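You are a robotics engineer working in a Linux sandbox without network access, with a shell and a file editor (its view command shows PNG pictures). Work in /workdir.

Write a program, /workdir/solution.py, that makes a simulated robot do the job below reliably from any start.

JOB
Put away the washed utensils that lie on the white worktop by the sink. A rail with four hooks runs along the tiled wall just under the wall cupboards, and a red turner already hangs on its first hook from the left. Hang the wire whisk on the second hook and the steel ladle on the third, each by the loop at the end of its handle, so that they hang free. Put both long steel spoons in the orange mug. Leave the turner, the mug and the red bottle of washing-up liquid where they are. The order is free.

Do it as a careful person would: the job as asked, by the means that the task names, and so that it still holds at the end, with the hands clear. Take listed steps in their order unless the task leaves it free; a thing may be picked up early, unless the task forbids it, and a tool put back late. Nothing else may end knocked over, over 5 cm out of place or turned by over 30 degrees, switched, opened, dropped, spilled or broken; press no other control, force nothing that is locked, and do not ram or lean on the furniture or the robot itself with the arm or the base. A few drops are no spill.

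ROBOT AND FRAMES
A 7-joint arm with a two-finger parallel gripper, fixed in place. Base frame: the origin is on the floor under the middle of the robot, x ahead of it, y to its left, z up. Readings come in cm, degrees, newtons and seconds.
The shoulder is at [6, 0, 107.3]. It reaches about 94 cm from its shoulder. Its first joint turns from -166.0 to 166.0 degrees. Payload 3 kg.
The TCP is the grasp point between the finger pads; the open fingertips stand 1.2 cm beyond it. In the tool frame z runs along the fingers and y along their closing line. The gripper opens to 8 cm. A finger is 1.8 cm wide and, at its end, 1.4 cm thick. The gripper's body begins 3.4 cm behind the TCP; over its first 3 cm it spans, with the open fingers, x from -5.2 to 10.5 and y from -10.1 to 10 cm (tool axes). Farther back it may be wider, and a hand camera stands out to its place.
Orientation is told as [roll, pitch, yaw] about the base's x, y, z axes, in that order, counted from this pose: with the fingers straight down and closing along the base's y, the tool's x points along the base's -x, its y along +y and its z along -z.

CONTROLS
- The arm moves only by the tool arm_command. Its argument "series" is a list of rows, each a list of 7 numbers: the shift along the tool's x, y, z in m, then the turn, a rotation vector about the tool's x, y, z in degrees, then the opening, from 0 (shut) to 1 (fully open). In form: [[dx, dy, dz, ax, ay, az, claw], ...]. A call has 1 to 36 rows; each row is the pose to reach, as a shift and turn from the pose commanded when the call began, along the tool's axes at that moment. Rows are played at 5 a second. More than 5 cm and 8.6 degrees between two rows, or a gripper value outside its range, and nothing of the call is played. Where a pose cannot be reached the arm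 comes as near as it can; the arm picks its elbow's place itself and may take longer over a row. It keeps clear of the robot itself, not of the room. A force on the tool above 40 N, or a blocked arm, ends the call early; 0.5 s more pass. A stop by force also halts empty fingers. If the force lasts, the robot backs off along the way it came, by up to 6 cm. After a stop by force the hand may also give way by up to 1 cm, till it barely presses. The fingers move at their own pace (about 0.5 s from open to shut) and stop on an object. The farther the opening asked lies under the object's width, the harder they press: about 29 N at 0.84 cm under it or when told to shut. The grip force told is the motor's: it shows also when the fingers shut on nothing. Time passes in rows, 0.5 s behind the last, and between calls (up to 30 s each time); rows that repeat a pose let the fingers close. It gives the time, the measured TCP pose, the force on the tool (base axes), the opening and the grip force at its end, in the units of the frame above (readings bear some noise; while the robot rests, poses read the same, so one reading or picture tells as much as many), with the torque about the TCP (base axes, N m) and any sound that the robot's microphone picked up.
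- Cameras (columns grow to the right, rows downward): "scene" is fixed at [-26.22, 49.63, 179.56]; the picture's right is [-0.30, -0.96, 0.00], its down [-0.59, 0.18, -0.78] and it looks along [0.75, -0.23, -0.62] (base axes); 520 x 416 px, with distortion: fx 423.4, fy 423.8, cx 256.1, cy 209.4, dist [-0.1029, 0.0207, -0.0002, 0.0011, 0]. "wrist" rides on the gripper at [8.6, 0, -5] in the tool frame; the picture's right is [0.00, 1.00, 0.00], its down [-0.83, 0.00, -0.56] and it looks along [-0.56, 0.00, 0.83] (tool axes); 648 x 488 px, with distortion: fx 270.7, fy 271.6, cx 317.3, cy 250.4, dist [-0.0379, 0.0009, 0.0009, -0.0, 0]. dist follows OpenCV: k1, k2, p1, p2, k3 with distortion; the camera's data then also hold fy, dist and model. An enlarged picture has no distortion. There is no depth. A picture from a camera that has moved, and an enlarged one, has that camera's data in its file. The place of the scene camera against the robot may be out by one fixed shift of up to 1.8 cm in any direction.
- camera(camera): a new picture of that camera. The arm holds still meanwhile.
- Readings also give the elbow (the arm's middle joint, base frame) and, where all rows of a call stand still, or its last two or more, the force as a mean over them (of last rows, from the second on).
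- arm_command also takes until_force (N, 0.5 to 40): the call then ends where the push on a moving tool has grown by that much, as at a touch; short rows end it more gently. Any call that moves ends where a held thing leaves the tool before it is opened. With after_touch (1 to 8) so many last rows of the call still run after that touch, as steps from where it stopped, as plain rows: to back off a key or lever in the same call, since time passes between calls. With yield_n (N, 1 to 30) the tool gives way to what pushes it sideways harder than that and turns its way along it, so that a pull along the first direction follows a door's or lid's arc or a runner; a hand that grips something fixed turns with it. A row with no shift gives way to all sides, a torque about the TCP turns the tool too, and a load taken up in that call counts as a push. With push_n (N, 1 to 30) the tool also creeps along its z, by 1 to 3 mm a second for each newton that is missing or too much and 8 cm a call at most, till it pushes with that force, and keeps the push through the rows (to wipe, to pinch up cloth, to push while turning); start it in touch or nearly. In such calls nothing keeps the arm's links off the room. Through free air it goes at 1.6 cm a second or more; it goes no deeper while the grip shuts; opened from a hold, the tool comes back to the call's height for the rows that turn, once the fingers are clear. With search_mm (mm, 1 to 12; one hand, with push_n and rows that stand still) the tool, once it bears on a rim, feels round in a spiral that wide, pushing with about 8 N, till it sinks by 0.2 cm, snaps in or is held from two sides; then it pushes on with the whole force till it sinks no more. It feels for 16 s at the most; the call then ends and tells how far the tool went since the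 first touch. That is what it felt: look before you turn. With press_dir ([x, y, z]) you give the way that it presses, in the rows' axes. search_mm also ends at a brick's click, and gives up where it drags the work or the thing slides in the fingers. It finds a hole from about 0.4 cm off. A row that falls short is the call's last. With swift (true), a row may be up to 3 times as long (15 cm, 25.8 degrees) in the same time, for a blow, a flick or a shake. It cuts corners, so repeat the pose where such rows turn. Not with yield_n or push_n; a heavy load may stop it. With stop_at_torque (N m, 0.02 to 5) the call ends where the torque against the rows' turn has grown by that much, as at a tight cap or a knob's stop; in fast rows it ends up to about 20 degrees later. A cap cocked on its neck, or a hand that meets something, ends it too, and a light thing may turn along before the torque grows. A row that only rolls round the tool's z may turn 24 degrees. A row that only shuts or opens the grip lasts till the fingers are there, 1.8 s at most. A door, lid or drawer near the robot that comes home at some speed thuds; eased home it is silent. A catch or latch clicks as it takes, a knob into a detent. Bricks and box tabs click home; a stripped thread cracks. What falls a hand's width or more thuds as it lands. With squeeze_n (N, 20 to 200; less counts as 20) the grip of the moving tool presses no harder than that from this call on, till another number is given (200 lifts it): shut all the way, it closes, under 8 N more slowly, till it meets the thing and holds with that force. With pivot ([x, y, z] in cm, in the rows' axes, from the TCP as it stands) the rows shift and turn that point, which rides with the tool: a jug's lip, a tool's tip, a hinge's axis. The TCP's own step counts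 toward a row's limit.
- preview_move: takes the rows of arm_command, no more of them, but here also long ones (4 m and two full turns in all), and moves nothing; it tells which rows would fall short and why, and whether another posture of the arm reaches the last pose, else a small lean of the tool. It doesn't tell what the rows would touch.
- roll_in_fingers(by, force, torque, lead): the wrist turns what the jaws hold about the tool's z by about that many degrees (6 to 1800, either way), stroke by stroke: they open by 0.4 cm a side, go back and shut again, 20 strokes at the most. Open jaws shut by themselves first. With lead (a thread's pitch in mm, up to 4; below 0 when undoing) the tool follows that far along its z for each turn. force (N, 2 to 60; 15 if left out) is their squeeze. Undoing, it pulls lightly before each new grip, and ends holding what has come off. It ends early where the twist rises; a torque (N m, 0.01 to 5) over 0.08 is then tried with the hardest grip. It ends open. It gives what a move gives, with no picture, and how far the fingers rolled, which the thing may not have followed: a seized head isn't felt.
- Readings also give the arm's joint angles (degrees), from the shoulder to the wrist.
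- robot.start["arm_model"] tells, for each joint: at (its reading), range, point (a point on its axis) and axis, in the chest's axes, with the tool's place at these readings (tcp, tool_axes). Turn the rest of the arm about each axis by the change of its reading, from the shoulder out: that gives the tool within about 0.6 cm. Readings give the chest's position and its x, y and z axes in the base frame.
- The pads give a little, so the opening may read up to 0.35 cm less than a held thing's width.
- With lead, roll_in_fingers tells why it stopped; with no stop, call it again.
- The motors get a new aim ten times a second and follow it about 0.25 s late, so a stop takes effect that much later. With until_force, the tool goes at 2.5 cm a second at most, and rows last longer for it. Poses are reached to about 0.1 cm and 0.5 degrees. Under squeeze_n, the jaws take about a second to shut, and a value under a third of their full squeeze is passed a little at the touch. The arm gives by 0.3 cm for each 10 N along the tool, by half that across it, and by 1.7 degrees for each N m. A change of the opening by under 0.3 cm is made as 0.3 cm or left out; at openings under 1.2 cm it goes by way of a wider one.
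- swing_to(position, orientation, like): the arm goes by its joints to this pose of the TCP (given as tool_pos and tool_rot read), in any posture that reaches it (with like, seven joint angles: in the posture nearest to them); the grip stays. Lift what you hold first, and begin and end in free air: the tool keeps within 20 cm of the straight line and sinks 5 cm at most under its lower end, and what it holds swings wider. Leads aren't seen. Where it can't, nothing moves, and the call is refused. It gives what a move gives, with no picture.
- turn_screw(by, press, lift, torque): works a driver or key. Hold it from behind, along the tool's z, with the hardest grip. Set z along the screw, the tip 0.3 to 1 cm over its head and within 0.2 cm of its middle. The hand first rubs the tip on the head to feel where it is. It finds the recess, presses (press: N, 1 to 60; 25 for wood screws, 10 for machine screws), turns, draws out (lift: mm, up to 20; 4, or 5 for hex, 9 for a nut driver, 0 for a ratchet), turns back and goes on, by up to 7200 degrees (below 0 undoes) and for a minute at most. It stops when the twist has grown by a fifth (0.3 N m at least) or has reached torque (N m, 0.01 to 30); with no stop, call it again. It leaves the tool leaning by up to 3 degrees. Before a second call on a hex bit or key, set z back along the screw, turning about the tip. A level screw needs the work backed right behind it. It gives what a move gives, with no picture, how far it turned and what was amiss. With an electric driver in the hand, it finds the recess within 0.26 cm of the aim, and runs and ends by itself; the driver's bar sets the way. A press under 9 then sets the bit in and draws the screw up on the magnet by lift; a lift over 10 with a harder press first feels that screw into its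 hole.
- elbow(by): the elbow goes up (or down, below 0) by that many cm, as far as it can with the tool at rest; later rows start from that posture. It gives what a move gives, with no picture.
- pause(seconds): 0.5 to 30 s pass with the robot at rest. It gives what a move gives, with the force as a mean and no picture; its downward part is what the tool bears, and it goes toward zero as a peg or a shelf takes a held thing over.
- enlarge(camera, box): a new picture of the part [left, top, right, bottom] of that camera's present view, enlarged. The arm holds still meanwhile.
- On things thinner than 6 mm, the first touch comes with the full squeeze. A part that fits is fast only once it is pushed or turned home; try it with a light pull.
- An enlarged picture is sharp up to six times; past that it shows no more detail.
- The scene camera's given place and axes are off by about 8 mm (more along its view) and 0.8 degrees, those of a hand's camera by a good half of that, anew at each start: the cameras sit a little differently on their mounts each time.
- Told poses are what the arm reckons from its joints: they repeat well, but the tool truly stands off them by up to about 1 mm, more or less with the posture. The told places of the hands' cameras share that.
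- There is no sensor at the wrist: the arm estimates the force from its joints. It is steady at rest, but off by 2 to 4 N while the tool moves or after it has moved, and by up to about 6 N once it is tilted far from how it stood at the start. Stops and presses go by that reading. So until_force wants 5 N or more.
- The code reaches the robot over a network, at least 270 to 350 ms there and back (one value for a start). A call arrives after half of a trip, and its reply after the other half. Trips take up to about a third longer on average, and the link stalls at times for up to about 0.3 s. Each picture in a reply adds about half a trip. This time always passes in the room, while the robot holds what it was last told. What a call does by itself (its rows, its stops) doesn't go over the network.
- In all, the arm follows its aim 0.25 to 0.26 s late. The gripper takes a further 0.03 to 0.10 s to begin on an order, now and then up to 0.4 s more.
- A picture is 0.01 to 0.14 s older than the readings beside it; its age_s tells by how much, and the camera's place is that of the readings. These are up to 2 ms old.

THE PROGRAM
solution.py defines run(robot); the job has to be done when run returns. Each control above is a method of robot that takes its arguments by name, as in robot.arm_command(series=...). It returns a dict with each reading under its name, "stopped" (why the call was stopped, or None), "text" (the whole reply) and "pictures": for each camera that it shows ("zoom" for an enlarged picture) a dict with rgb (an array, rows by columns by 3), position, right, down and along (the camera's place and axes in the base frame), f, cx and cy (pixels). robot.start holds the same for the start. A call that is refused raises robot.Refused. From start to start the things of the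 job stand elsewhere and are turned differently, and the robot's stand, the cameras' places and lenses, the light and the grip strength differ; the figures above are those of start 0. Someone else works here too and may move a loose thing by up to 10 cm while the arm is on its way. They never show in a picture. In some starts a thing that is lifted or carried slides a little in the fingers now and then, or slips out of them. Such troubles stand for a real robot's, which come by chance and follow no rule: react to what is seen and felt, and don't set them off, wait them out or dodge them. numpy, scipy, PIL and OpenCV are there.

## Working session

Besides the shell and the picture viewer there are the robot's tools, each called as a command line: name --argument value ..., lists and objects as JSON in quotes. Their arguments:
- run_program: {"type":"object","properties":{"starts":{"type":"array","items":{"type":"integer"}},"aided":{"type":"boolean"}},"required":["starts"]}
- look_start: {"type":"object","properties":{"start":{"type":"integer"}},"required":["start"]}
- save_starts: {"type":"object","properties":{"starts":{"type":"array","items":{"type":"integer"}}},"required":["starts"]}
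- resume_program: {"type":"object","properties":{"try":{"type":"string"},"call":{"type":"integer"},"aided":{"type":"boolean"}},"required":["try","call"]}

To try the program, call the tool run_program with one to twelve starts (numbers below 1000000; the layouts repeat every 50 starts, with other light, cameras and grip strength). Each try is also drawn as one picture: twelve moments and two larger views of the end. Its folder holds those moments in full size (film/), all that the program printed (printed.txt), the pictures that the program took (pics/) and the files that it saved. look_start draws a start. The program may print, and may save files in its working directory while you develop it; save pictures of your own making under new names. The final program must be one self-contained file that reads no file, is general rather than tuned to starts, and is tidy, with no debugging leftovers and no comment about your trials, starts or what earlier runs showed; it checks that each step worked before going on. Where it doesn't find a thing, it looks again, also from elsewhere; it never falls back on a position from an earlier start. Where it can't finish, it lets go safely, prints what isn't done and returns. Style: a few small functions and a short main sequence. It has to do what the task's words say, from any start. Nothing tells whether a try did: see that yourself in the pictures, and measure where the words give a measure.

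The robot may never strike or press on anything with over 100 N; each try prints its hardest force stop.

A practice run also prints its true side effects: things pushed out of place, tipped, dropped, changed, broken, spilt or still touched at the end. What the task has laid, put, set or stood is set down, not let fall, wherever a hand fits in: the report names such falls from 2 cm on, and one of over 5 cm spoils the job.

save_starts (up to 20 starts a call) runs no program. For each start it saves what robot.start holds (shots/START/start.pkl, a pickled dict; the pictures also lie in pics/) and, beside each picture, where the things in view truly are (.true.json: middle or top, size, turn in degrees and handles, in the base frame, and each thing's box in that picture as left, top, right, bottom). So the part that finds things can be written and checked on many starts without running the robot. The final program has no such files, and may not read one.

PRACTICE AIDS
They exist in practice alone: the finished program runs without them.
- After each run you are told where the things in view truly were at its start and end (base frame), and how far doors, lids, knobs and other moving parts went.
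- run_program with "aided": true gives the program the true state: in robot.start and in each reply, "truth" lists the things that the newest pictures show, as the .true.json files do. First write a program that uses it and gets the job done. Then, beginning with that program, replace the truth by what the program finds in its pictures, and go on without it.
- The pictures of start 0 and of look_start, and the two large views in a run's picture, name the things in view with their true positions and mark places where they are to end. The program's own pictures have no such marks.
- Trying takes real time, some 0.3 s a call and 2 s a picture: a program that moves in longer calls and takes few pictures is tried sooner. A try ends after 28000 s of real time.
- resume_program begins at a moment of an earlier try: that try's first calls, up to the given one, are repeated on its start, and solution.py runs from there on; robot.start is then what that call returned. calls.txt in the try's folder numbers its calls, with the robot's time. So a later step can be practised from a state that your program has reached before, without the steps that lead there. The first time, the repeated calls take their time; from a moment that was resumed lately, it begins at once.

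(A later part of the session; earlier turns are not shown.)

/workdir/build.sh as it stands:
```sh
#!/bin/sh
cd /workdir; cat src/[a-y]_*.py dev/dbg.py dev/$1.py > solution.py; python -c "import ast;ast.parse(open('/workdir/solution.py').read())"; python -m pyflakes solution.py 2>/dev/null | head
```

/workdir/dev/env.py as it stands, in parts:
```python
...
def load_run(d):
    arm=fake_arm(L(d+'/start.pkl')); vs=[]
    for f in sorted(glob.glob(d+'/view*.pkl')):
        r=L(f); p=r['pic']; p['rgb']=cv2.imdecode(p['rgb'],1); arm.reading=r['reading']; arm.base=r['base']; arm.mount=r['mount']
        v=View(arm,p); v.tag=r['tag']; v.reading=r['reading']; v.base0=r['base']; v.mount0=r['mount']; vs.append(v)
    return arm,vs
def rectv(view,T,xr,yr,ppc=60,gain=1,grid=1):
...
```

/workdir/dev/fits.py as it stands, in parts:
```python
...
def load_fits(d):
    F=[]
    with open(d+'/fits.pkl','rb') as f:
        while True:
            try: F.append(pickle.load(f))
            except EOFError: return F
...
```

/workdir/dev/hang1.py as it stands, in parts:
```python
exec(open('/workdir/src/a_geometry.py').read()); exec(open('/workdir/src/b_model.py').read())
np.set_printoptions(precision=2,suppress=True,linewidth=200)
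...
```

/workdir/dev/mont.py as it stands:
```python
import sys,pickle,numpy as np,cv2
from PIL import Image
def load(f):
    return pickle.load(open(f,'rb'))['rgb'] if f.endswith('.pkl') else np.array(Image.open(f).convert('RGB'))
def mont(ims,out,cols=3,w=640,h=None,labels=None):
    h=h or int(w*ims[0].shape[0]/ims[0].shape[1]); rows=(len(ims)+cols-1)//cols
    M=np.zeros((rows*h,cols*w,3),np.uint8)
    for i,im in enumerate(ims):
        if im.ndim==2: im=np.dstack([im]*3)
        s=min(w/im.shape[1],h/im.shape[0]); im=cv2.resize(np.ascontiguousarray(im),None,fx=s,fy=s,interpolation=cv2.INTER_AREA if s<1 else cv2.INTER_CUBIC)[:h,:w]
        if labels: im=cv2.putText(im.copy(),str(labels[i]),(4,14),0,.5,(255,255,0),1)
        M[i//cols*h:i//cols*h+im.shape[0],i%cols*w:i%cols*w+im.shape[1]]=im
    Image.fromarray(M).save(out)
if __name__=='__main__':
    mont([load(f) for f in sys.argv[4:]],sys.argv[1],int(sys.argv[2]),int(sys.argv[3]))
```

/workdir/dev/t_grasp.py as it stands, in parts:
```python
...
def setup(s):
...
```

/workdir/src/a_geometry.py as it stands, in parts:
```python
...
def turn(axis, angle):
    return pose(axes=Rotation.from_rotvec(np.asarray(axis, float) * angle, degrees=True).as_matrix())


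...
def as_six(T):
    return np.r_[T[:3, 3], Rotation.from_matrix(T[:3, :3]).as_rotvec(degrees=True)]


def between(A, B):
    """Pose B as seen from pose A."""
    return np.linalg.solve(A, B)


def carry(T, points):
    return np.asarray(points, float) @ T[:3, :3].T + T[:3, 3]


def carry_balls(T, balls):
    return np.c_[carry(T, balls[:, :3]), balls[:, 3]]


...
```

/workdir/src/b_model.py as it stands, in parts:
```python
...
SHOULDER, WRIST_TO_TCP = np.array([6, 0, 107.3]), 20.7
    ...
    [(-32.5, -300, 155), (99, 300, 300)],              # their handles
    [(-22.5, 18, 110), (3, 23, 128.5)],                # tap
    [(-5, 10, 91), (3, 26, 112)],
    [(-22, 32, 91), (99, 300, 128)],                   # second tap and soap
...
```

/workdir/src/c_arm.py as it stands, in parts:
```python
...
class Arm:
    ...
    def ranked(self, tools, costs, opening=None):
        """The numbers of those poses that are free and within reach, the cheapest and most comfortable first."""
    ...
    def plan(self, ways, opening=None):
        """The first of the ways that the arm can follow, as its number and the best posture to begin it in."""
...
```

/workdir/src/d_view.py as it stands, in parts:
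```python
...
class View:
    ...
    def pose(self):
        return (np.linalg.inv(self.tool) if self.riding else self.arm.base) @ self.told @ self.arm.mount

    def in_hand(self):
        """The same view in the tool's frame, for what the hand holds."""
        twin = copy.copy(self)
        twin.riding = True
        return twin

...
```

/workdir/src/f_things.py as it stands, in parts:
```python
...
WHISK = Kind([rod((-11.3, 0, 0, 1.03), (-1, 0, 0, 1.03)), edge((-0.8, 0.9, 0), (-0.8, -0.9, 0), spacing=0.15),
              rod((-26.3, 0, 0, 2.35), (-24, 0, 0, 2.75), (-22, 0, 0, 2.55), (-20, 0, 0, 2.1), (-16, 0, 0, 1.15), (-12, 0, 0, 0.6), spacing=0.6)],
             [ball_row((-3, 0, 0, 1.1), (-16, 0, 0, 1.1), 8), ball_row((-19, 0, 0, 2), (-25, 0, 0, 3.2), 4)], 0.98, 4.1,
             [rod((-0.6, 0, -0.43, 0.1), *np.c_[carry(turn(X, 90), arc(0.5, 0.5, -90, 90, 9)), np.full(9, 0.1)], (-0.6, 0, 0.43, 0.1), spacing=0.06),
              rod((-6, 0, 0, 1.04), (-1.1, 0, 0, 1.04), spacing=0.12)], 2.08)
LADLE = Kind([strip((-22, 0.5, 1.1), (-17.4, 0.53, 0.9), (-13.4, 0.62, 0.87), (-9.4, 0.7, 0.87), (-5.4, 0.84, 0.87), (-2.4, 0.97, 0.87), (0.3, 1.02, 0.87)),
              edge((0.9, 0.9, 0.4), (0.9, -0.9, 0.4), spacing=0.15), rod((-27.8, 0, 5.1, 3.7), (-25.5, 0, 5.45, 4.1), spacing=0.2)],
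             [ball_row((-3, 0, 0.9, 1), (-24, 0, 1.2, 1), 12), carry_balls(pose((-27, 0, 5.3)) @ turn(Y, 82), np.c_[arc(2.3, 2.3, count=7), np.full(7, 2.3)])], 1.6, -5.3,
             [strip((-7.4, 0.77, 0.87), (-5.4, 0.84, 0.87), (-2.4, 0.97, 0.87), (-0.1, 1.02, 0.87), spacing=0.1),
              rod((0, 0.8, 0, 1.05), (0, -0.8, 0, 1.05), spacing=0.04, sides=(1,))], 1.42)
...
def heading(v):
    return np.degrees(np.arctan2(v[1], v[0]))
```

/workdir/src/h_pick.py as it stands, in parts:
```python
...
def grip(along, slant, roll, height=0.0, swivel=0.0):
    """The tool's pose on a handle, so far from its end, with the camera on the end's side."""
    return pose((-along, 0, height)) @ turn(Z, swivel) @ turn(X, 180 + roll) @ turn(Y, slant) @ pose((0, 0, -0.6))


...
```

View /workdir/v/a.png

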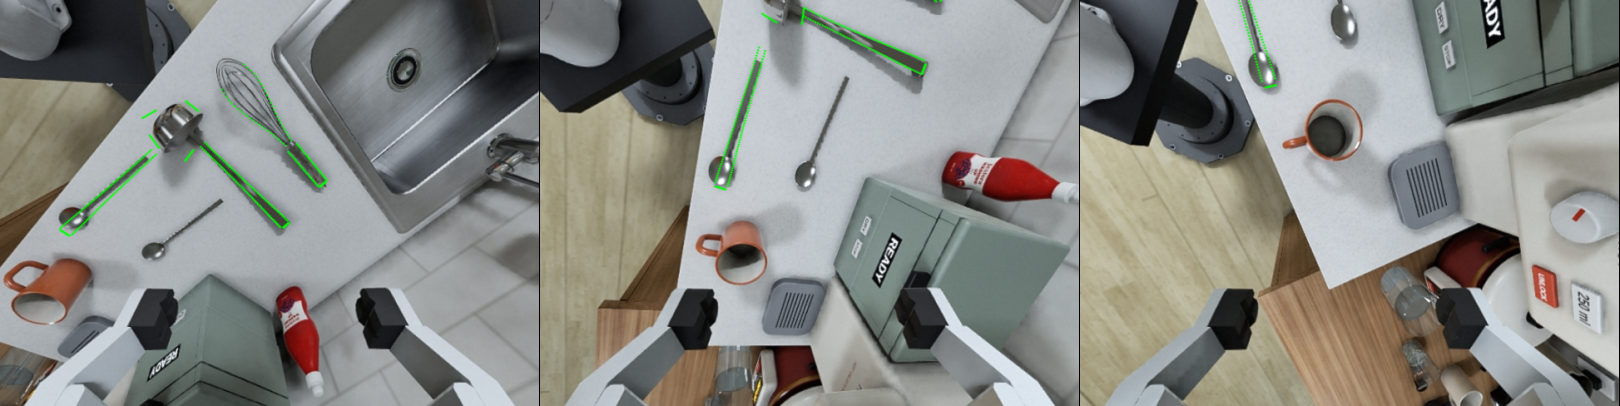

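run_program --starts '[0,1,3]' --aided true

```text
start 0: the program crashed; ended at 74 s after 23 calls; force stops 0; side effects: whisk is still touched; picture: runs/012_start0/film.png
truly, at the start (base frame, cm): long spoon middle [64.1, -4.2, 91.2], turned 153.0 degrees; mug middle [74.0, -10.1, 95.6], turned -126.0 degrees; whisk middle [47.9, 41.2, 93.7], turned -130.0 degrees; ladle middle [45.3, 25.5, 95.4], turned -135.0 degrees; long spoon middle [51.9, 2.8, 91.2], turned 112.0 degrees
truly, at the end (base frame, cm): long spoon middle [64.1, -4.2, 91.2], turned 153.0 degrees; whisk middle [48.0, 41.1, 93.7], turned -131.0 degrees; ladle middle [50.0, 17.8, 95.4], turned -134.0 degrees; long spoon middle [51.9, 2.8, 91.2], turned 112.0 degrees; washing-up liquid middle [78.5, 38.9, 102.2], turned -45.0 degrees; tap lever middle [43.1, 77.5, 98.2], turned to -0.0 degrees (shut 0.0, open 40.0); food waste dryer middle [84.1, 19.1, 101.0], turned -45.0 degrees; tap spout middle [33.4, 76.3, 118.2], turned to 0.0 degrees (shut 0.0, open 60.0)
truly, parts that move: waste dryer lid turns from 0 (shut) to 95 (open) degrees: -0 at the start, -0 to -0 on the way, -0 at the end; food waste dryer start key slides from 0 (shut) to 2 (open) mm: -0 at the start, -0 to -0 on the way, -0 at the end; purifier temperature dial turns from 0 (shut) to 120 (open) degrees: -0 at the start, -0 to -0 on the way, -0 at the end; purifier half cup key slides from 0 (shut) to 2 (open) mm: -0 at the start, -0 to -0 on the way, -0 at the end; purifier full cup key slides from 0 (shut) to 2 (open) mm: -0 at the start, -0 to -0 on the way, -0 at the end; food waste dryer stop key slides from 0 (shut) to 2 (open) mm: -0 at the start, -0 to -0 on the way, -0 at the end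; hot water unlock key slides from 0 (shut) to 2 (open) mm: -0 at the start, -0 to -0 on the way, -0 at the end; tap lever turns from 0 (shut) to 40 (open) degrees: -0 at the start, -0 to -0 on the way, -0 at the end
Traceback (most recent call last):
  File "solution.py", line 889, in run
    note(name,along,slant,'raised',as_six(between(place@hold,arm.tool))[:3],arm.width,arm.reading['grip_force'],truth(arm,name))
    ~~~~^^^^^^^^^^^^^^^^^^^^^^^^^^^^^^^^^^^^^^^^^^^^^^^^^^^^^^^^^^^^^^^^^^^^^^^^^^^^^^^^^^^^^^^^^^^^^^^^^^^^^^^^^^^^^^^^^^^^^^^^
  File "solution.py", line 863, in note
    with open('log.txt','a') as o: o.write('[%.0f/%.0f] '%(_ARM[0].reading['time_s'],time.time()-_T0)+' '.join(map(f,a))+'\n')
                                                                                                      ~~~~~~~~^^^^^^^^^^
  File "solution.py", line 862, in <lambda>
    f=lambda x: '%.2f'%x if isinstance(x,(float,np.floating)) else str(np.array(x)) if isinstance(x,(list,tuple)) else str(x)
                                                                       ~~~~~~~~^^^
ValueError: setting an array element with a sequence. The requested array has an inhomogeneous shape after 2 dimensions. The detected shape was (1, 3) + inhomogeneous part.

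start 1: the program crashed; ended at 45 s after 17 calls; force stops 0; side effects: whisk is still touched; picture: runs/012_start1/film.png
truly, at the start (base frame, cm): long spoon middle [34.2, 15.7, 91.2], turned -142.0 degrees; mug middle [50.8, 3.8, 95.6], turned -140.0 degrees; whisk middle [23.3, 47.4, 93.7], turned -135.0 degrees; ladle middle [31.1, 39.6, 95.4], turned -135.0 degrees; long spoon middle [42.6, 28.4, 91.2], turned -143.0 degrees
truly, at the end (base frame, cm): long spoon middle [34.2, 15.7, 91.2], turned -142.0 degrees; whisk middle [18.0, 44.7, 93.6], turned -140.0 degrees; ladle middle [31.1, 39.6, 95.4], turned -135.0 degrees; long spoon middle [42.6, 28.4, 91.2], turned -143.0 degrees; washing-up liquid middle [64.3, 53.0, 102.2], turned -45.0 degrees; tap lever middle [29.0, 91.7, 98.2], turned to -0.0 degrees (shut 0.0, open 40.0); food waste dryer start key middle [60.4, 27.1, 98.0], slid to -0.0 (shut 0.0, open 0.2)
truly, parts that move: tap spout turns from 0 (shut) to 60 (open) degrees: 0 at the start, 0 to 0 on the way, 0 at the end; waste dryer lid turns from 0 (shut) to 95 (open) degrees: -0 at the start, -0 to -0 on the way, -0 at the end; food waste dryer start key slides from 0 (shut) to 2 (open) mm: -0 at the start, -0 to -0 on the way, -0 at the end; food waste dryer stop key slides from 0 (shut) to 2 (open) mm: -0 at the start, -0 to -0 on the way, -0 at the end; purifier half cup key slides from 0 (shut) to 2 (open) mm: -0 at the start, -0 to -0 on the way, -0 at the end; purifier full cup key slides from 0 (shut) to 2 (open) mm: -0 at the start, -0 to -0 on the way, -0 at the end; hot water unlock key slides from 0 (shut) to 2 (open) mm: -0 at the start, -0 to -0 on the way, -0 at the end; purifier temperature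 dial turns from 0 (shut) to 120 (open) degrees: -0 at the start, -0 to -0 on the way, -0 at the end
Traceback (most recent call last):
  File "solution.py", line 889, in run
    note(name,along,slant,'raised',as_six(between(place@hold,arm.tool))[:3],arm.width,arm.reading['grip_force'],truth(arm,name))
    ~~~~^^^^^^^^^^^^^^^^^^^^^^^^^^^^^^^^^^^^^^^^^^^^^^^^^^^^^^^^^^^^^^^^^^^^^^^^^^^^^^^^^^^^^^^^^^^^^^^^^^^^^^^^^^^^^^^^^^^^^^^^
  File "solution.py", line 863, in note
    with open('log.txt','a') as o: o.write('[%.0f/%.0f] '%(_ARM[0].reading['time_s'],time.time()-_T0)+' '.join(map(f,a))+'\n')
                                                                                                      ~~~~~~~~^^^^^^^^^^
  File "solution.py", line 862, in <lambda>
    f=lambda x: '%.2f'%x if isinstance(x,(float,np.floating)) else str(np.array(x)) if isinstance(x,(list,tuple)) else str(x)
                                                                       ~~~~~~~~^^^
ValueError: setting an array element with a sequence. The requested array has an inhomogeneous shape after 2 dimensions. The detected shape was (1, 3) + inhomogeneous part.

start 3: the program crashed; ended at 48 s after 18 calls; force stops 0; side effects: whisk is still touched; picture: runs/012_start3/film.png
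truly, at the start (base frame, cm): long spoon middle [41.9, -35.5, 91.2], turned 143.0 degrees; mug middle [39.1, -65.3, 95.6], turned -101.0 degrees; whisk middle [55.0, 2.0, 93.7], turned 180.0 degrees; ladle middle [55.0, -9.0, 95.4], turned 180.0 degrees; long spoon middle [58.7, -28.3, 91.2], turned -1.0 degrees
truly, at the end (base frame, cm): long spoon middle [41.9, -35.5, 91.2], turned 143.0 degrees; mug middle [39.1, -65.3, 95.6], turned -101.0 degrees; whisk middle [55.0, 1.7, 93.7], turned 179.0 degrees; ladle middle [55.0, -9.0, 95.4], turned 180.0 degrees; long spoon middle [58.7, -28.3, 91.2], turned -1.0 degrees; washing-up liquid middle [88.0, -23.0, 102.2], turned -90.0 degrees; tap lever middle [90.3, 29.4, 98.2], turned to -0.0 degrees (shut 0.0, open 40.0); food waste dryer start key middle [66.8, -38.5, 98.0], slid to -0.0 (shut 0.0, open 0.2)
truly, parts that move: tap spout turns from 0 (shut) to 60 (open) degrees: 0 at the start, 0 to 0 on the way, 0 at the end; purifier temperature dial turns from 0 (shut) to 120 (open) degrees: -0 at the start, -0 to -0 on the way, -0 at the end; waste dryer lid turns from 0 (shut) to 95 (open) degrees: -0 at the start, -0 to -0 on the way, -0 at the end; food waste dryer start key slides from 0 (shut) to 2 (open) mm: -0 at the start, -0 to -0 on the way, -0 at the end; food waste dryer stop key slides from 0 (shut) to 2 (open) mm: -0 at the start, -0 to -0 on the way, -0 at the end; purifier half cup key slides from 0 (shut) to 2 (open) mm: -0 at the start, -0 to -0 on the way, -0 at the end; purifier full cup key slides from 0 (shut) to 2 (open) mm: -0 at the start, -0 to -0 on the way, -0 at the end; hot water unlock key slides from 0 (shut) to 2 (open) mm: -0 at the start, -0 to -0 on the way, -0 at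 the end
Traceback (most recent call last):
  File "solution.py", line 889, in run
    note(name,along,slant,'raised',as_six(between(place@hold,arm.tool))[:3],arm.width,arm.reading['grip_force'],truth(arm,name))
    ~~~~^^^^^^^^^^^^^^^^^^^^^^^^^^^^^^^^^^^^^^^^^^^^^^^^^^^^^^^^^^^^^^^^^^^^^^^^^^^^^^^^^^^^^^^^^^^^^^^^^^^^^^^^^^^^^^^^^^^^^^^^
  File "solution.py", line 863, in note
    with open('log.txt','a') as o: o.write('[%.0f/%.0f] '%(_ARM[0].reading['time_s'],time.time()-_T0)+' '.join(map(f,a))+'\n')
                                                                                                      ~~~~~~~~^^^^^^^^^^
  File "solution.py", line 862, in <lambda>
    f=lambda x: '%.2f'%x if isinstance(x,(float,np.floating)) else str(np.array(x)) if isinstance(x,(list,tuple)) else str(x)
                                                                       ~~~~~~~~^^^
ValueError: setting an array element with a sequence. The requested array has an inhomogeneous shape after 2 dimensions. The detected shape was (1, 3) + inhomogeneous part.
```

```bash
cd /workdir && cat > logs.sh <<'EOF'
#!/bin/sh
n=${1:-$(ls /workdir/runs | tail -1 | cut -c1-3)}
for d in /workdir/runs/${n}_*; do echo "== $d"; cut -c1-${2:-220} $d/log.txt; done
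EOF
chmod +x logs.sh; ./logs.sh
```

```text
== /workdir/runs/012_start0
[67/134] close whisk 0.70 [ 0.02 -0.17] 8
== /workdir/runs/012_start1
[38/84] close whisk 0.75 [-0.11  0.23] 5
== /workdir/runs/012_start3
[42/89] close whisk 0.74 [-0.28 -0.3 ] 5
```

```bash
cd /workdir && python - <<'EOF'
s=open('dev/dbg.py').read()
s=s.replace("str(np.array(x)) if isinstance(x,(list,tuple)) else str(x)","str(x)")
open('dev/dbg.py','w').write(s)
EOF
./build.sh ex8; tail -7 runs/012_start1/calls.txt; ls runs/012_start1/film; cd dev; python - <<'EOF'
from env import *
import mont as M
arm,vs=load_run('/workdir/runs/012_start1')
f=sorted(glob.glob('/workdir/runs/012_start1/film/*.png'))[-5:]
mont([vs[-2].rgb,vs[-1].rgb]+[M.load(x) for x in f[1:]],'/workdir/v/a.png',3,420,labels=['close','gripped']+[x[-10:] for x in f[1:]])
EOF
```

```text
11 17.1 s camera
12 38.5 s swing_to
13 38.9 s enlarge
14 41.0 s arm_command
15 42.9 s arm_command
16 44.6 s arm_command
17 44.9 s camera
00_0s.png
01_5s.png
02_5s.png
03_11s.png
04_11s.png
05_17s.png
06_17s.png
07_39s.png
08_39s.png
09_45s.png
10_45s.png
11_45s.png
```

View /workdir/v/a.png

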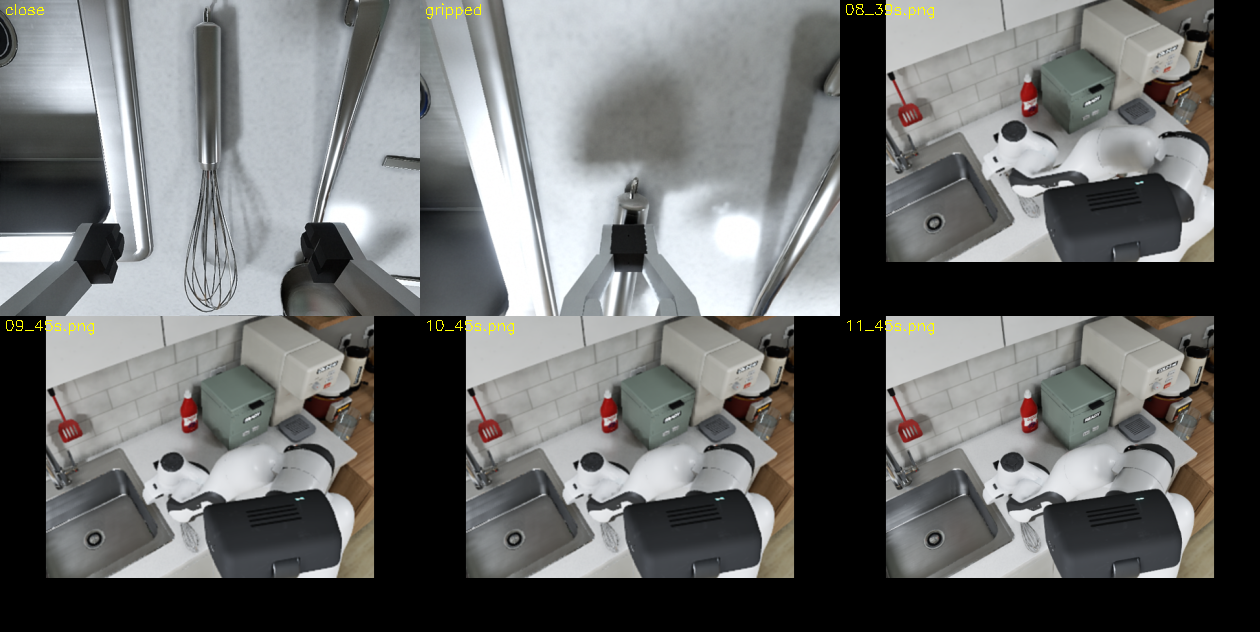

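run_program --starts '[3,5]' --aided true

```text
start 3: the program ran to its end; ended at 118 s after 67 calls; force stops 0; side effects: none; picture: runs/013_start3/film.png
truly, at the start (base frame, cm): long spoon middle [41.9, -35.5, 91.2], turned 143.0 degrees; mug middle [39.1, -65.3, 95.6], turned -101.0 degrees; whisk middle [55.0, 2.0, 93.7], turned 180.0 degrees; ladle middle [55.0, -9.0, 95.4], turned 180.0 degrees; long spoon middle [58.7, -28.3, 91.2], turned -1.0 degrees
truly, at the end (base frame, cm): long spoon middle [41.9, -35.5, 91.2], turned 143.0 degrees; mug middle [39.1, -65.3, 95.6], turned -101.0 degrees; whisk middle [55.0, 1.8, 93.7], turned 179.0 degrees; ladle middle [62.4, -8.8, 95.4], turned -180.0 degrees; long spoon middle [58.7, -28.3, 91.2], turned -1.0 degrees; food waste dryer start key middle [66.8, -38.5, 98.0], slid to -0.0 (shut 0.0, open 0.2); food waste dryer stop key middle [66.8, -43.5, 98.0], slid to -0.0 (shut 0.0, open 0.2); waste dryer lid middle [77.8, -41.0, 113.8], turned to -0.0 degrees (shut 0.0, open 95.0); washing-up liquid middle [88.0, -23.0, 102.2], turned -90.0 degrees; food waste dryer middle [78.0, -41.0, 101.0], turned -90.0 degrees
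truly, parts that move: tap spout turns from 0 (shut) to 60 (open) degrees: 0 at the start, 0 to 0 on the way, 0 at the end; purifier temperature dial turns from 0 (shut) to 120 (open) degrees: -0 at the start, -0 to -0 on the way, -0 at the end; waste dryer lid turns from 0 (shut) to 95 (open) degrees: -0 at the start, -0 to -0 on the way, -0 at the end; food waste dryer start key slides from 0 (shut) to 2 (open) mm: -0 at the start, -0 to -0 on the way, -0 at the end; food waste dryer stop key slides from 0 (shut) to 2 (open) mm: -0 at the start, -0 to -0 on the way, -0 at the end; purifier half cup key slides from 0 (shut) to 2 (open) mm: -0 at the start, -0 to -0 on the way, -0 at the end; purifier full cup key slides from 0 (shut) to 2 (open) mm: -0 at the start, -0 to -0 on the way, -0 at the end; hot water unlock key slides from 0 (shut) to 2 (open) mm: -0 at the start, -0 to -0 on the way, -0 at the end

start 5: the program ran to its end; ended at 182 s after 104 calls; force stops 0; side effects: none; picture: runs/013_start5/film.png
truly, at the start (base frame, cm): long spoon middle [41.7, 14.9, 91.2], turned -135.0 degrees; mug middle [62.5, -16.5, 95.6], turned -25.0 degrees; whisk middle [27.6, 45.3, 93.7], turned 42.0 degrees; ladle middle [31.1, 32.5, 95.4], turned -135.0 degrees; long spoon middle [49.8, 31.1, 91.2], turned 123.0 degrees; purifier temperature dial middle [66.4, -3.6, 122.5], turned to -0.0 degrees (shut 0.0, open 120.0)
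truly, at the end (base frame, cm): long spoon middle [41.7, 14.9, 91.2], turned -135.0 degrees; mug middle [62.5, -16.5, 95.6], turned -25.0 degrees; whisk middle [34.8, 47.0, 93.7], turned 47.0 degrees; ladle middle [32.0, 32.0, 95.4], turned -133.0 degrees; long spoon middle [49.8, 31.1, 91.2], turned 123.0 degrees; food waste dryer start key middle [60.3, 20.1, 98.0], slid to -0.0 (shut 0.0, open 0.2); washing-up liquid middle [64.3, 46.0, 102.2], turned -45.0 degrees; food waste dryer stop key middle [63.9, 16.5, 98.0], slid to -0.0 (shut 0.0, open 0.2); food waste dryer middle [70.0, 26.2, 101.0], turned -45.0 degrees; waste dryer lid middle [69.8, 26.0, 113.8], turned to -0.0 degrees (shut 0.0, open 95.0)
truly, parts that move: purifier temperature dial turns from 0 (shut) to 120 (open) degrees: -0 at the start, -0 to -0 on the way, -0 at the end; purifier full cup key slides from 0 (shut) to 2 (open) mm: -0 at the start, -0 to -0 on the way, -0 at the end; purifier half cup key slides from 0 (shut) to 2 (open) mm: -0 at the start, -0 to -0 on the way, -0 at the end; hot water unlock key slides from 0 (shut) to 2 (open) mm: -0 at the start, -0 to -0 on the way, -0 at the end; food waste dryer start key slides from 0 (shut) to 2 (open) mm: -0 at the start, -0 to -0 on the way, -0 at the end; food waste dryer stop key slides from 0 (shut) to 2 (open) mm: -0 at the start, -0 to -0 on the way, -0 at the end; waste dryer lid turns from 0 (shut) to 95 (open) degrees: -0 at the start, -0 to -0 on the way, -0 at the end; tap spout turns from 0 (shut) to 60 (open) degrees: 0 at the start, 0 to 0 on the way, 0 at the end
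```

```bash
cd /workdir && ./logs.sh
```

```text
== /workdir/runs/013_start3
[42/81] close whisk 0.74 [-0.12 -0.4 ] 5
[48/93] whisk 8 20 raised [-0.02 -0.01 -0.03] 1.98 40.50 [([-36.8, -13.1, 93.7], 179.0, 1)]
[50/97]    1 1.98 [([-36.8, -13.1, 94.7], 179.0, 1)]
[52/103]    3 1.98 [([-36.8, -13.1, 96.7], 179.0, 1)]
[54/109]    6 1.98 [([-36.8, -13.1, 99.7], 179.0, 1)]
[56/115]    10 1.98 [([-36.8, -13.1, 103.7], 179.0, 1)]
[67/136] close ladle 0.49 [-0.03 -0.12] 11
[73/147] ladle 17 0 raised [ 0.09 -0.02 -0.57] 1.17 41.60 [([-36.8, -24.1, 95.4], -180.0, 0)]
[75/152]    1 1.17 [([-36.8, -24.1, 96.4], -180.0, 0)]
[77/157]    3 1.17 [([-36.9, -24.2, 98.4], -180.0, 0)]
[79/163]    6 1.17 [([-36.8, -24.1, 101.4], -180.0, 0)]
[82/170]    10 1.17 [([-36.9, -24.1, 105.4], -180.0, 0)]
[93/192] close ladle 0.57 [-0.55 -0.21] 17
[99/203] ladle 14 10 raised [ 0.15 -0.02 -0.42] 1.25 41.50 [([-36.8, -24.3, 95.4], -180.0, 0)]
[101/207]    1 1.25 [([-36.8, -24.3, 96.4], -180.0, 0)]
[103/212]    3 1.25 [([-36.8, -24.3, 98.4], -180.0, 0)]
[105/219]    6 1.25 [([-36.8, -24.4, 101.4], -180.0, 0)]
[108/225]    10 1.25 [([-36.8, -24.4, 105.4], -179.0, 0)]
[115/239] close ladle 0.24 [0.22 0.02] 23
[115/239] the ladle is no longer where it was seen
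== /workdir/runs/013_start5
[49/99] close whisk 0.63 [-0.13  0.05] 6
[55/109] whisk 8 20 raised [ 0.01  0.01 -2.27] 0.00 25.90 [([-23.5, -14.5, 93.7], 41.0, 0)]
[57/113]    1 0.00 [([-23.8, -14.6, 93.7], 42.0, 15)]
[59/118]    3 0.00 [([-23.8, -15.3, 93.7], 42.0, 0)]
[61/122]    6 0.00 [([-23.8, -15.3, 93.7], 42.0, 0)]
[64/127]    10 0.00 [([-23.8, -15.3, 93.7], 42.0, 0)]
[80/150] close ladle 0.71 [ 0.38 -0.16] 12
[86/161] ladle 17 0 raised [ 0.04  0.   -0.56] 1.17 37.50 [([-36.6, -24.2, 95.4], -136.0, 0)]
[87/166]    1 1.17 [([-36.7, -24.2, 96.4], -136.0, 0)]
[89/171]    3 1.17 [([-36.7, -24.2, 98.4], -136.0, 0)]
[92/178]    6 1.17 [([-36.7, -24.2, 101.4], -136.0, 0)]
[94/185]    10 1.17 [([-36.7, -24.2, 105.4], -136.0, 0)]
[106/209] close ladle 0.55 [-0.7 -0.1] 18
[112/220] ladle 14 10 raised [ 0.07 -0.02 -0.45] 1.26 36.80 [([-36.5, -24.2, 95.4], -135.0, 0)]
[114/224]    1 1.26 [([-36.5, -24.2, 96.3], -135.0, 0)]
[116/230]    3 1.26 [([-36.5, -24.2, 98.3], -135.0, 0)]
[118/237]    6 1.26 [([-36.5, -24.2, 101.3], -135.0, 0)]
[121/244]    10 1.26 [([-36.5, -24.2, 105.3], -135.0, 0)]
[132/266] close ladle 0.59 [ 0.56 -0.03] 24
[138/277] ladle 11.50 20 raised [ 0.1   0.01 -0.24] 1.43 37.30 [([-36.5, -24.2, 95.4], -135.0, 0)]
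[140/282]    1 1.43 [([-36.6, -24.3, 96.1], -135.0, 4)]
[142/287]    3 1.43 [([-37.0, -24.3, 97.6], -135.0, 11)]
[144/293]    6 1.39 [([-37.4, -24.4, 99.7], -135.0, 23)]
[147/299]    10 1.41 [([-37.7, -24.4, 102.7], -135.0, 36)]
[159/321] close ladle 0.62 [0.01 0.  ] 30
[165/332] ladle 8.50 20 raised [-0.04  0.01  0.03] 1.56 36.60 [([-36.4, -24.7, 95.4], -134.0, 2)]
[167/337]    1 1.55 [([-36.5, -24.7, 96.1], -134.0, 4)]
[169/342]    3 1.55 [([-36.8, -24.7, 97.3], -133.0, 10)]
[171/349]    6 1.55 [([-37.0, -24.8, 99.2], -133.0, 20)]
[174/355]    10 1.55 [([-37.0, -24.8, 102.1], -133.0, 28)]
```

```bash
cd /workdir/dev && python - <<'EOF'
from env import *
arm,vs=load_run('/workdir/runs/013_start3')
arm2,v2=load_run('/workdir/runs/013_start5')
mont([vs[11].rgb,vs[16].rgb,vs[22].rgb,vs[10].rgb,v2[17].rgb,v2[23].rgb],'/workdir/v/a.png',3,540)
EOF
python - <<'EOF'
import sys; sys.path.insert(0,'/workdir/dev')
from t_grasp import *
for s in range(40):
    arm,P=setup(s); print(s,*['%s %s %.0f |'%(n[0],P[n][:2,3].round(0),heading(P[n][:3,0])) for n in ('whisk','ladle')],carry(arm.base,SHOULDER)[:2].round(0))
EOF
```

```text
0 w [-10. -13.] 6 | l [-22. -24.] 1 | [-82. -15.]
1 w [-23. -13.] 0 | l [-22. -24.] 0 | [-82. -34.]
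2 w [-18. -10.] 8 | l [-22. -24.] -0 | [-80.  -5.]
3 w [-23. -13.] 0 | l [-22. -24.] 0 | [-86. -15.]
4 w [-23. -13.] -0 | l [-22. -24.] -0 | [-87. -19.]
5 w [-44. -13.] 177 | l [-23. -25.] 0 | [-78. -31.]
6 w [-23. -13.] -0 | l [-22. -24.] -0 | [-77. -19.]
7 w [-39. -13.] -173 | l [-22. -24.] -0 | [-87. -19.]
8 w [-20. -13.] -2 | l [-22. -23.] -0 | [-80. -14.]
9 w [-40. -16.] -167 | l [-29. -25.] 15 | [-77. -29.]
10 w [-23. -12.] -0 | l [-22. -23.] -0 | [-77. -48.]
11 w [-23. -13.] -0 | l [-22. -21.] 2 | [-87. -14.]
12 w [-46. -12.] -175 | l [-22. -24.] -0 | [-87. -19.]
13 w [-23. -13.] -0 | l [-22. -24.] -0 | [-82. -14.]
14 w [-13. -15.] -2 | l [-22. -23.] 0 | [-77. -39.]
15 w [-45.  -9.] -178 | l [-16. -22.] 4 | [-87. -19.]
16 w [-23. -13.] 0 | l [-23. -24.] 0 | [-83. -25.]
17 w [-10.  -9.] 11 | l [-22. -24.] -0 | [-82. -14.]
18 w [-41.  -9.] 173 | l [-22. -24.] -0 | [-91.  -1.]
19 w [-16. -10.] 3 | l [-22. -24.] -0 | [-77.  -9.]
20 w [-23. -12.] 0 | l [-22. -23.] 0 | [-81.  -9.]
21 w [-23. -13.] -0 | l [-22. -24.] -0 | [-82. -14.]
22 w [-39. -12.] 180 | l [-22. -24.] -0 | [-77. -29.]
23 w [-23. -13.] -0 | l [-22. -24.] -0 | [-77. -19.]
24 w [-47. -15.] -179 | l [-22. -24.] 0 | [-92.  -1.]
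25 w [-23. -13.] -0 | l [-22. -24.] -0 | [-80. -15.]
26 w [-20. -12.] -4 | l [-20. -22.] 1 | [-86.  -6.]
27 w [-23. -13.] -0 | l [-22. -24.] -0 | [-82.  -4.]
28 w [-22.  -9.] -1 | l [-22. -24.] 0 | [-90.   0.]
29 w [-23. -14.] -0 | l [-23. -25.] -0 | [-78. -10.]
30 w [-23. -13.] 0 | l [-23. -24.] 0 | [-78.  -9.]
31 w [-22. -11.] -5 | l [-22. -24.] -0 | [-77. -29.]
32 w [-51.  -8.] 166 | l [-22. -24.] -0 | [-77. -19.]
33 w [-45. -13.] 180 | l [-22. -24.] -0 | [-82. -14.]
34 w [-23. -13.] -0 | l [-18. -29.] -12 | [-82. -19.]
35 w [-47. -14.] -178 | l [-22. -24.] -0 | [-77. -14.]
36 w [-16. -15.] -5 | l [-22. -24.] -0 | [-77. -39.]
37 w [-24. -11.] 6 | l [-22. -24.] -0 | [-77.  -9.]
38 w [-28. -14.] -4 | l [-22. -24.] -0 | [-77. -29.]
39 w [-48. -14.] -179 | l [-22. -24.] -0 | [-77. -19.]
```

View /workdir/v/a.png

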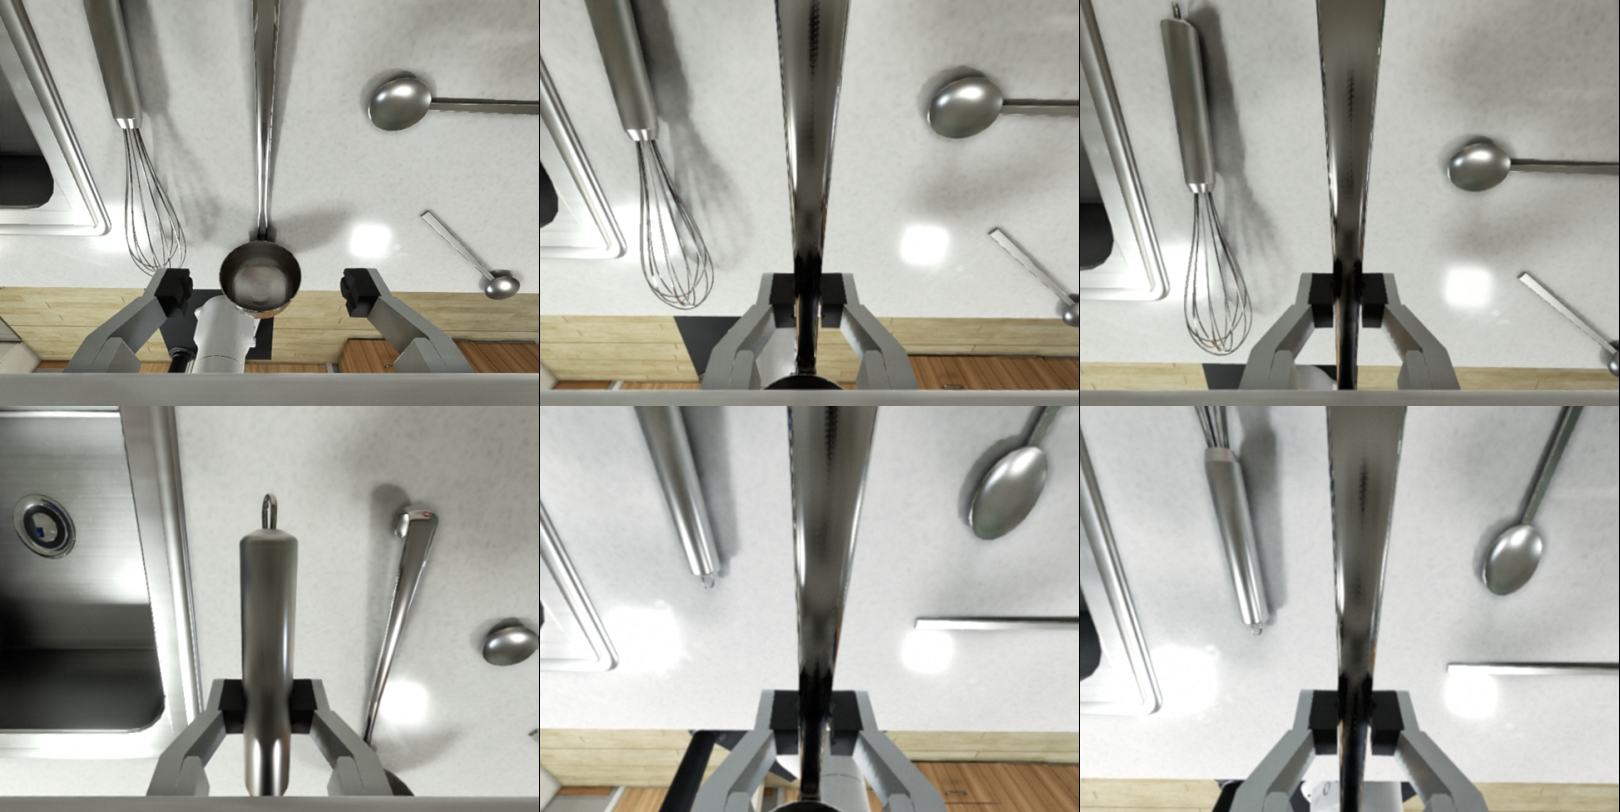

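```bash
cd /workdir && python - <<'EOF'
s=open('src/b_model.py').read()
s=s.replace('''    [(-22.5, 18, 110), (3, 23, 128.5)],                # tap
''','''    [(1.2, -30, 146), (99, 20, 150)],                  # rail
    [(-22.5, 18, 110), (3, 23, 128.5)],                # tap
''')
open('src/b_model.py','w').write(s)
EOF
cat > dev/hang3.py <<'EOF'
from t_grasp import *
SEAT=142.3
HOOK_WIRE=np.array([(-1.4,0,1.9),(-1.4,0,.6),(-1.2,0,.2),(-.75,0,0),(.75,0,0),(1.2,0,.2),(1.4,0,.6),(1.4,0,5)])
def att(z,phi,roll,sw=0): return turn(Z,z)@turn(Y,-phi)@turn(X,roll)@turn(Y,-sw)
def best(arm,held,at,c):
    tools=[pose(at)@att(*p)@np.linalg.inv(held) for _,p in c]; order=arm.ranked(tools,np.array([x for x,_ in c]))
    try: n,q=arm.plan([[tools[k]] for k in order[:40]]); return '%.1f %s'%(c[order[n]][0],c[order[n]][1])
    except Failed: return 'none(%d)'%len(order)
if __name__=='__main__':
 for s in (24,18,28,4,26,3,0,1,10,19):
    arm,P=setup(s); print(s,carry(arm.base,SHOULDER)[:2])
    hb=lambda ys: np.vstack([np.c_[HOOK_WIRE+(0,y,SEAT),np.full(8,.3)] for y in ys])
    arm.clutter={'h':hb((-10,-20))}; arm.opening=2.1
    for rel in (-15,0,15):
        held=np.linalg.inv(grip(8,20,rel)@pose(.7*Z)); arm.load=carry_balls(held,WHISK.balls[WHISK.balls[:,0]<-5])
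        c=[((phi/15)**2+(r/20)**2,(z,phi,90+r)) for z in range(-75,16,15) for phi in (5,10,15,20,24) for r in (-10,0,10,18,25,32)]
        e=[((90-phi)/15+(t/30)**2+(sw/15)**2,(t,phi,90,sw)) for t in range(-40,11,10) for phi in range(40,81,10) for sw in (-10,0,10,20)]
        print('   whisk',rel,best(arm,held,(-1.4,0,SEAT+2.7),c),'|',best(arm,held,(-.6,0,SEAT),e))
    arm.clutter={'h':hb((0,-20)),'w':carry_balls(pose((0,0,SEAT))@turn(Y,-90),WHISK.balls)}; arm.opening=1.2
    held=np.linalg.inv(grip(17,0,0,.87)@pose(.2*Z)); arm.load=carry_balls(held,LADLE.balls[LADLE.balls[:,0]<-5])
    c=[((90-phi)/10+(t/10)**2+(sw/25)**2,(t,phi,90,sw)) for t in (0,-6,-12,-18) for phi in range(40,81,5) for sw in (-30,-15,0,15,30)]
    e=[((90-phi)/10+(t/15)**2+((sw+10)/10)**2,(t,phi,90,sw)) for t in (0,-10,-20) for phi in range(40,81,5) for sw in (-20,-10,0,10,20)]
    print('   ladle',best(arm,held,(0,-10,SEAT+3.6),c),'|',best(arm,held,(0,-10,SEAT-.5),e))
EOF
cd dev; time python hang3.py
```

```text
24 [-91.5  -1. ]
   whisk -15 3.4 (-45, 24, 108) | 3.0 (-30, 60, 90, 0)
   whisk 0 1.8 (-30, 15, 108) | 3.7 (-30, 50, 90, 0)
   whisk 15 1.3 (-30, 10, 108) | 5.1 (-40, 40, 90, 0)
   ladle 5.8 (-6, 50, 90, 30) | 9.8 (-20, 50, 90, 10)
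18 [-91.3   -0.89]
   whisk -15 3.4 (-45, 24, 108) | 3.0 (-30, 60, 90, 0)
   whisk 0 1.8 (-30, 15, 108) | 3.7 (-30, 50, 90, 0)
   whisk 15 1.3 (-30, 10, 108) | 4.3 (-30, 40, 90, 0)
   ladle 5.8 (-6, 50, 90, 30) | 7.8 (-20, 40, 90, 0)
28 [-89.96   0.14]
   whisk -15 3.4 (-45, 24, 108) | 2.3 (-30, 70, 90, 0)
   whisk 0 1.8 (-30, 15, 108) | 3.0 (-30, 60, 90, 0)
   whisk 15 1.3 (-30, 10, 108) | 4.2 (-20, 40, 90, 10)
   ladle 5.8 (-6, 50, 90, 30) | 7.3 (-20, 45, 90, 0)
4 [-87.26 -19.23]
   whisk -15 3.4 (-30, 24, 108) | 1.8 (-20, 70, 90, 0)
   whisk 0 1.8 (-30, 15, 108) | 2.3 (-30, 70, 90, 0)
   whisk 15 1.3 (-15, 10, 108) | 3.6 (-20, 50, 90, 10)
   ladle 3.7 (-6, 60, 90, 15) | 3.8 (-20, 70, 90, -10)
26 [-86.5  -6. ]
   whisk -15 3.4 (-30, 24, 108) | 1.1 (-20, 80, 90, 0)
   whisk 0 1.8 (-30, 15, 108) | 2.3 (-30, 70, 90, 0)
   whisk 15 1.3 (-30, 10, 108) | 3.6 (-20, 50, 90, 10)
   ladle 3.7 (-6, 60, 90, 15) | 5.3 (-20, 65, 90, 0)
3 [-85.84 -15.22]
   whisk -15 3.4 (-30, 24, 108) | 1.1 (-20, 80, 90, 0)
   whisk 0 1.8 (-30, 15, 108) | 2.3 (-30, 70, 90, 0)
   whisk 15 1.3 (-30, 10, 108) | 3.0 (-30, 60, 90, 0)
   ladle 3.2 (-6, 65, 90, 15) | 3.8 (-20, 70, 90, -10)
0 [-82.08 -14.83]
   whisk -15 3.4 (-30, 24, 108) | 1.1 (-20, 80, 90, 0)
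   whisk 0 1.8 (-30, 15, 108) | 2.3 (-30, 70, 90, 0)
   whisk 15 1.3 (-30, 10, 108) | 2.6 (-10, 60, 90, 10)
   ladle 2.9 (0, 65, 90, 15) | 2.8 (-20, 80, 90, -10)
1 [-82.24 -34.33]
   whisk -15 2.8 (-15, 24, 100) | 1.1 (-20, 80, 90, 0)
   whisk 0 1.8 (-15, 15, 108) | 2.3 (-30, 70, 90, 0)
   whisk 15 1.3 (-15, 10, 108) | 3.0 (-30, 60, 90, 0)
   ladle 2.9 (0, 65, 90, 15) | 2.4 (-10, 70, 90, -10)
10 [-77.45 -47.98]
   whisk -15 2.8 (-15, 24, 100) | 1.6 (-20, 80, 90, -10)
   whisk 0 1.8 (-15, 15, 108) | 2.1 (-30, 80, 90, -10)
   whisk 15 0.9 (0, 5, 108) | 3.0 (-30, 60, 90, 0)
   ladle 2.4 (-6, 70, 90, 0) | 2.4 (-10, 70, 90, -10)
19 [-77.29  -9.26]
   whisk -15 3.4 (-30, 24, 108) | 1.1 (-20, 80, 90, 0)
   whisk 0 1.8 (-30, 15, 108) | 2.3 (-30, 70, 90, 0)
   whisk 15 1.3 (-30, 10, 108) | 2.6 (-10, 60, 90, 10)
   ladle 2.4 (0, 70, 90, 15) | 2.4 (-10, 70, 90, -10)
real	0m6.426s
user	0m6.134s
sys	0m0.265s
```

```bash
cd /workdir/dev && cat > t_strip.py <<'EOF'
from fits import *
ims=[]
for d,ids,ks in (('013_start3',(12,16,18,22),None),('013_start5',(13,17,19,23),None)):
    d='/workdir/runs/'+d; arm,vs=load_run(d); F=load_fits(d); arm.base,arm.mount=F[-1]['base'],F[-1]['mount']
    for i0,i1 in (ids[:2],ids[2:]):
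        t=[t for t in vs[i0].reading.get('truth',[]) if t['name']=='ladle']
        f=[f for f in F if f['ids']==[i0-1]][0]; place=f['T']@np.linalg.inv(between(pose(LADLE.outline[:,:3].mean(0)*(1,1,0)),LADLE.lying))
        place=f['T']@between(pose(LADLE.outline[:,:3].mean(0)*(1,1,0)),LADLE.lying)
        held=between(arm.base@vs[i0].tool,place); six=as_six(held); held[1,3]=0
        print(d[-10:],i0,place[:3,3],'tcp in ladle',np.linalg.inv(held)[:3,3])
        v=vs[i1].in_hand(); 
        ims.append(rectv(v,held@pose(.87*Z),(-20,-3),(-1.3,1.3),90,1.2,grid=.5)[:,:])
from PIL import Image
Image.fromarray(np.vstack(ims)).save('/workdir/v/a.png')
EOF
python t_strip.py
```

```text
013_start3 12 [-22.88 -24.07  92.6 ] tcp in ladle [-16.91   0.03   1.29]
013_start3 18 [-23.43 -24.28  92.6 ] tcp in ladle [-13.9   -0.     1.16]
013_start5 13 [-22.4  -24.26  92.6 ] tcp in ladle [-16.96   0.05   1.28]
013_start5 19 [-23.1  -24.36  92.6 ] tcp in ladle [-13.98  -0.     1.18]
```

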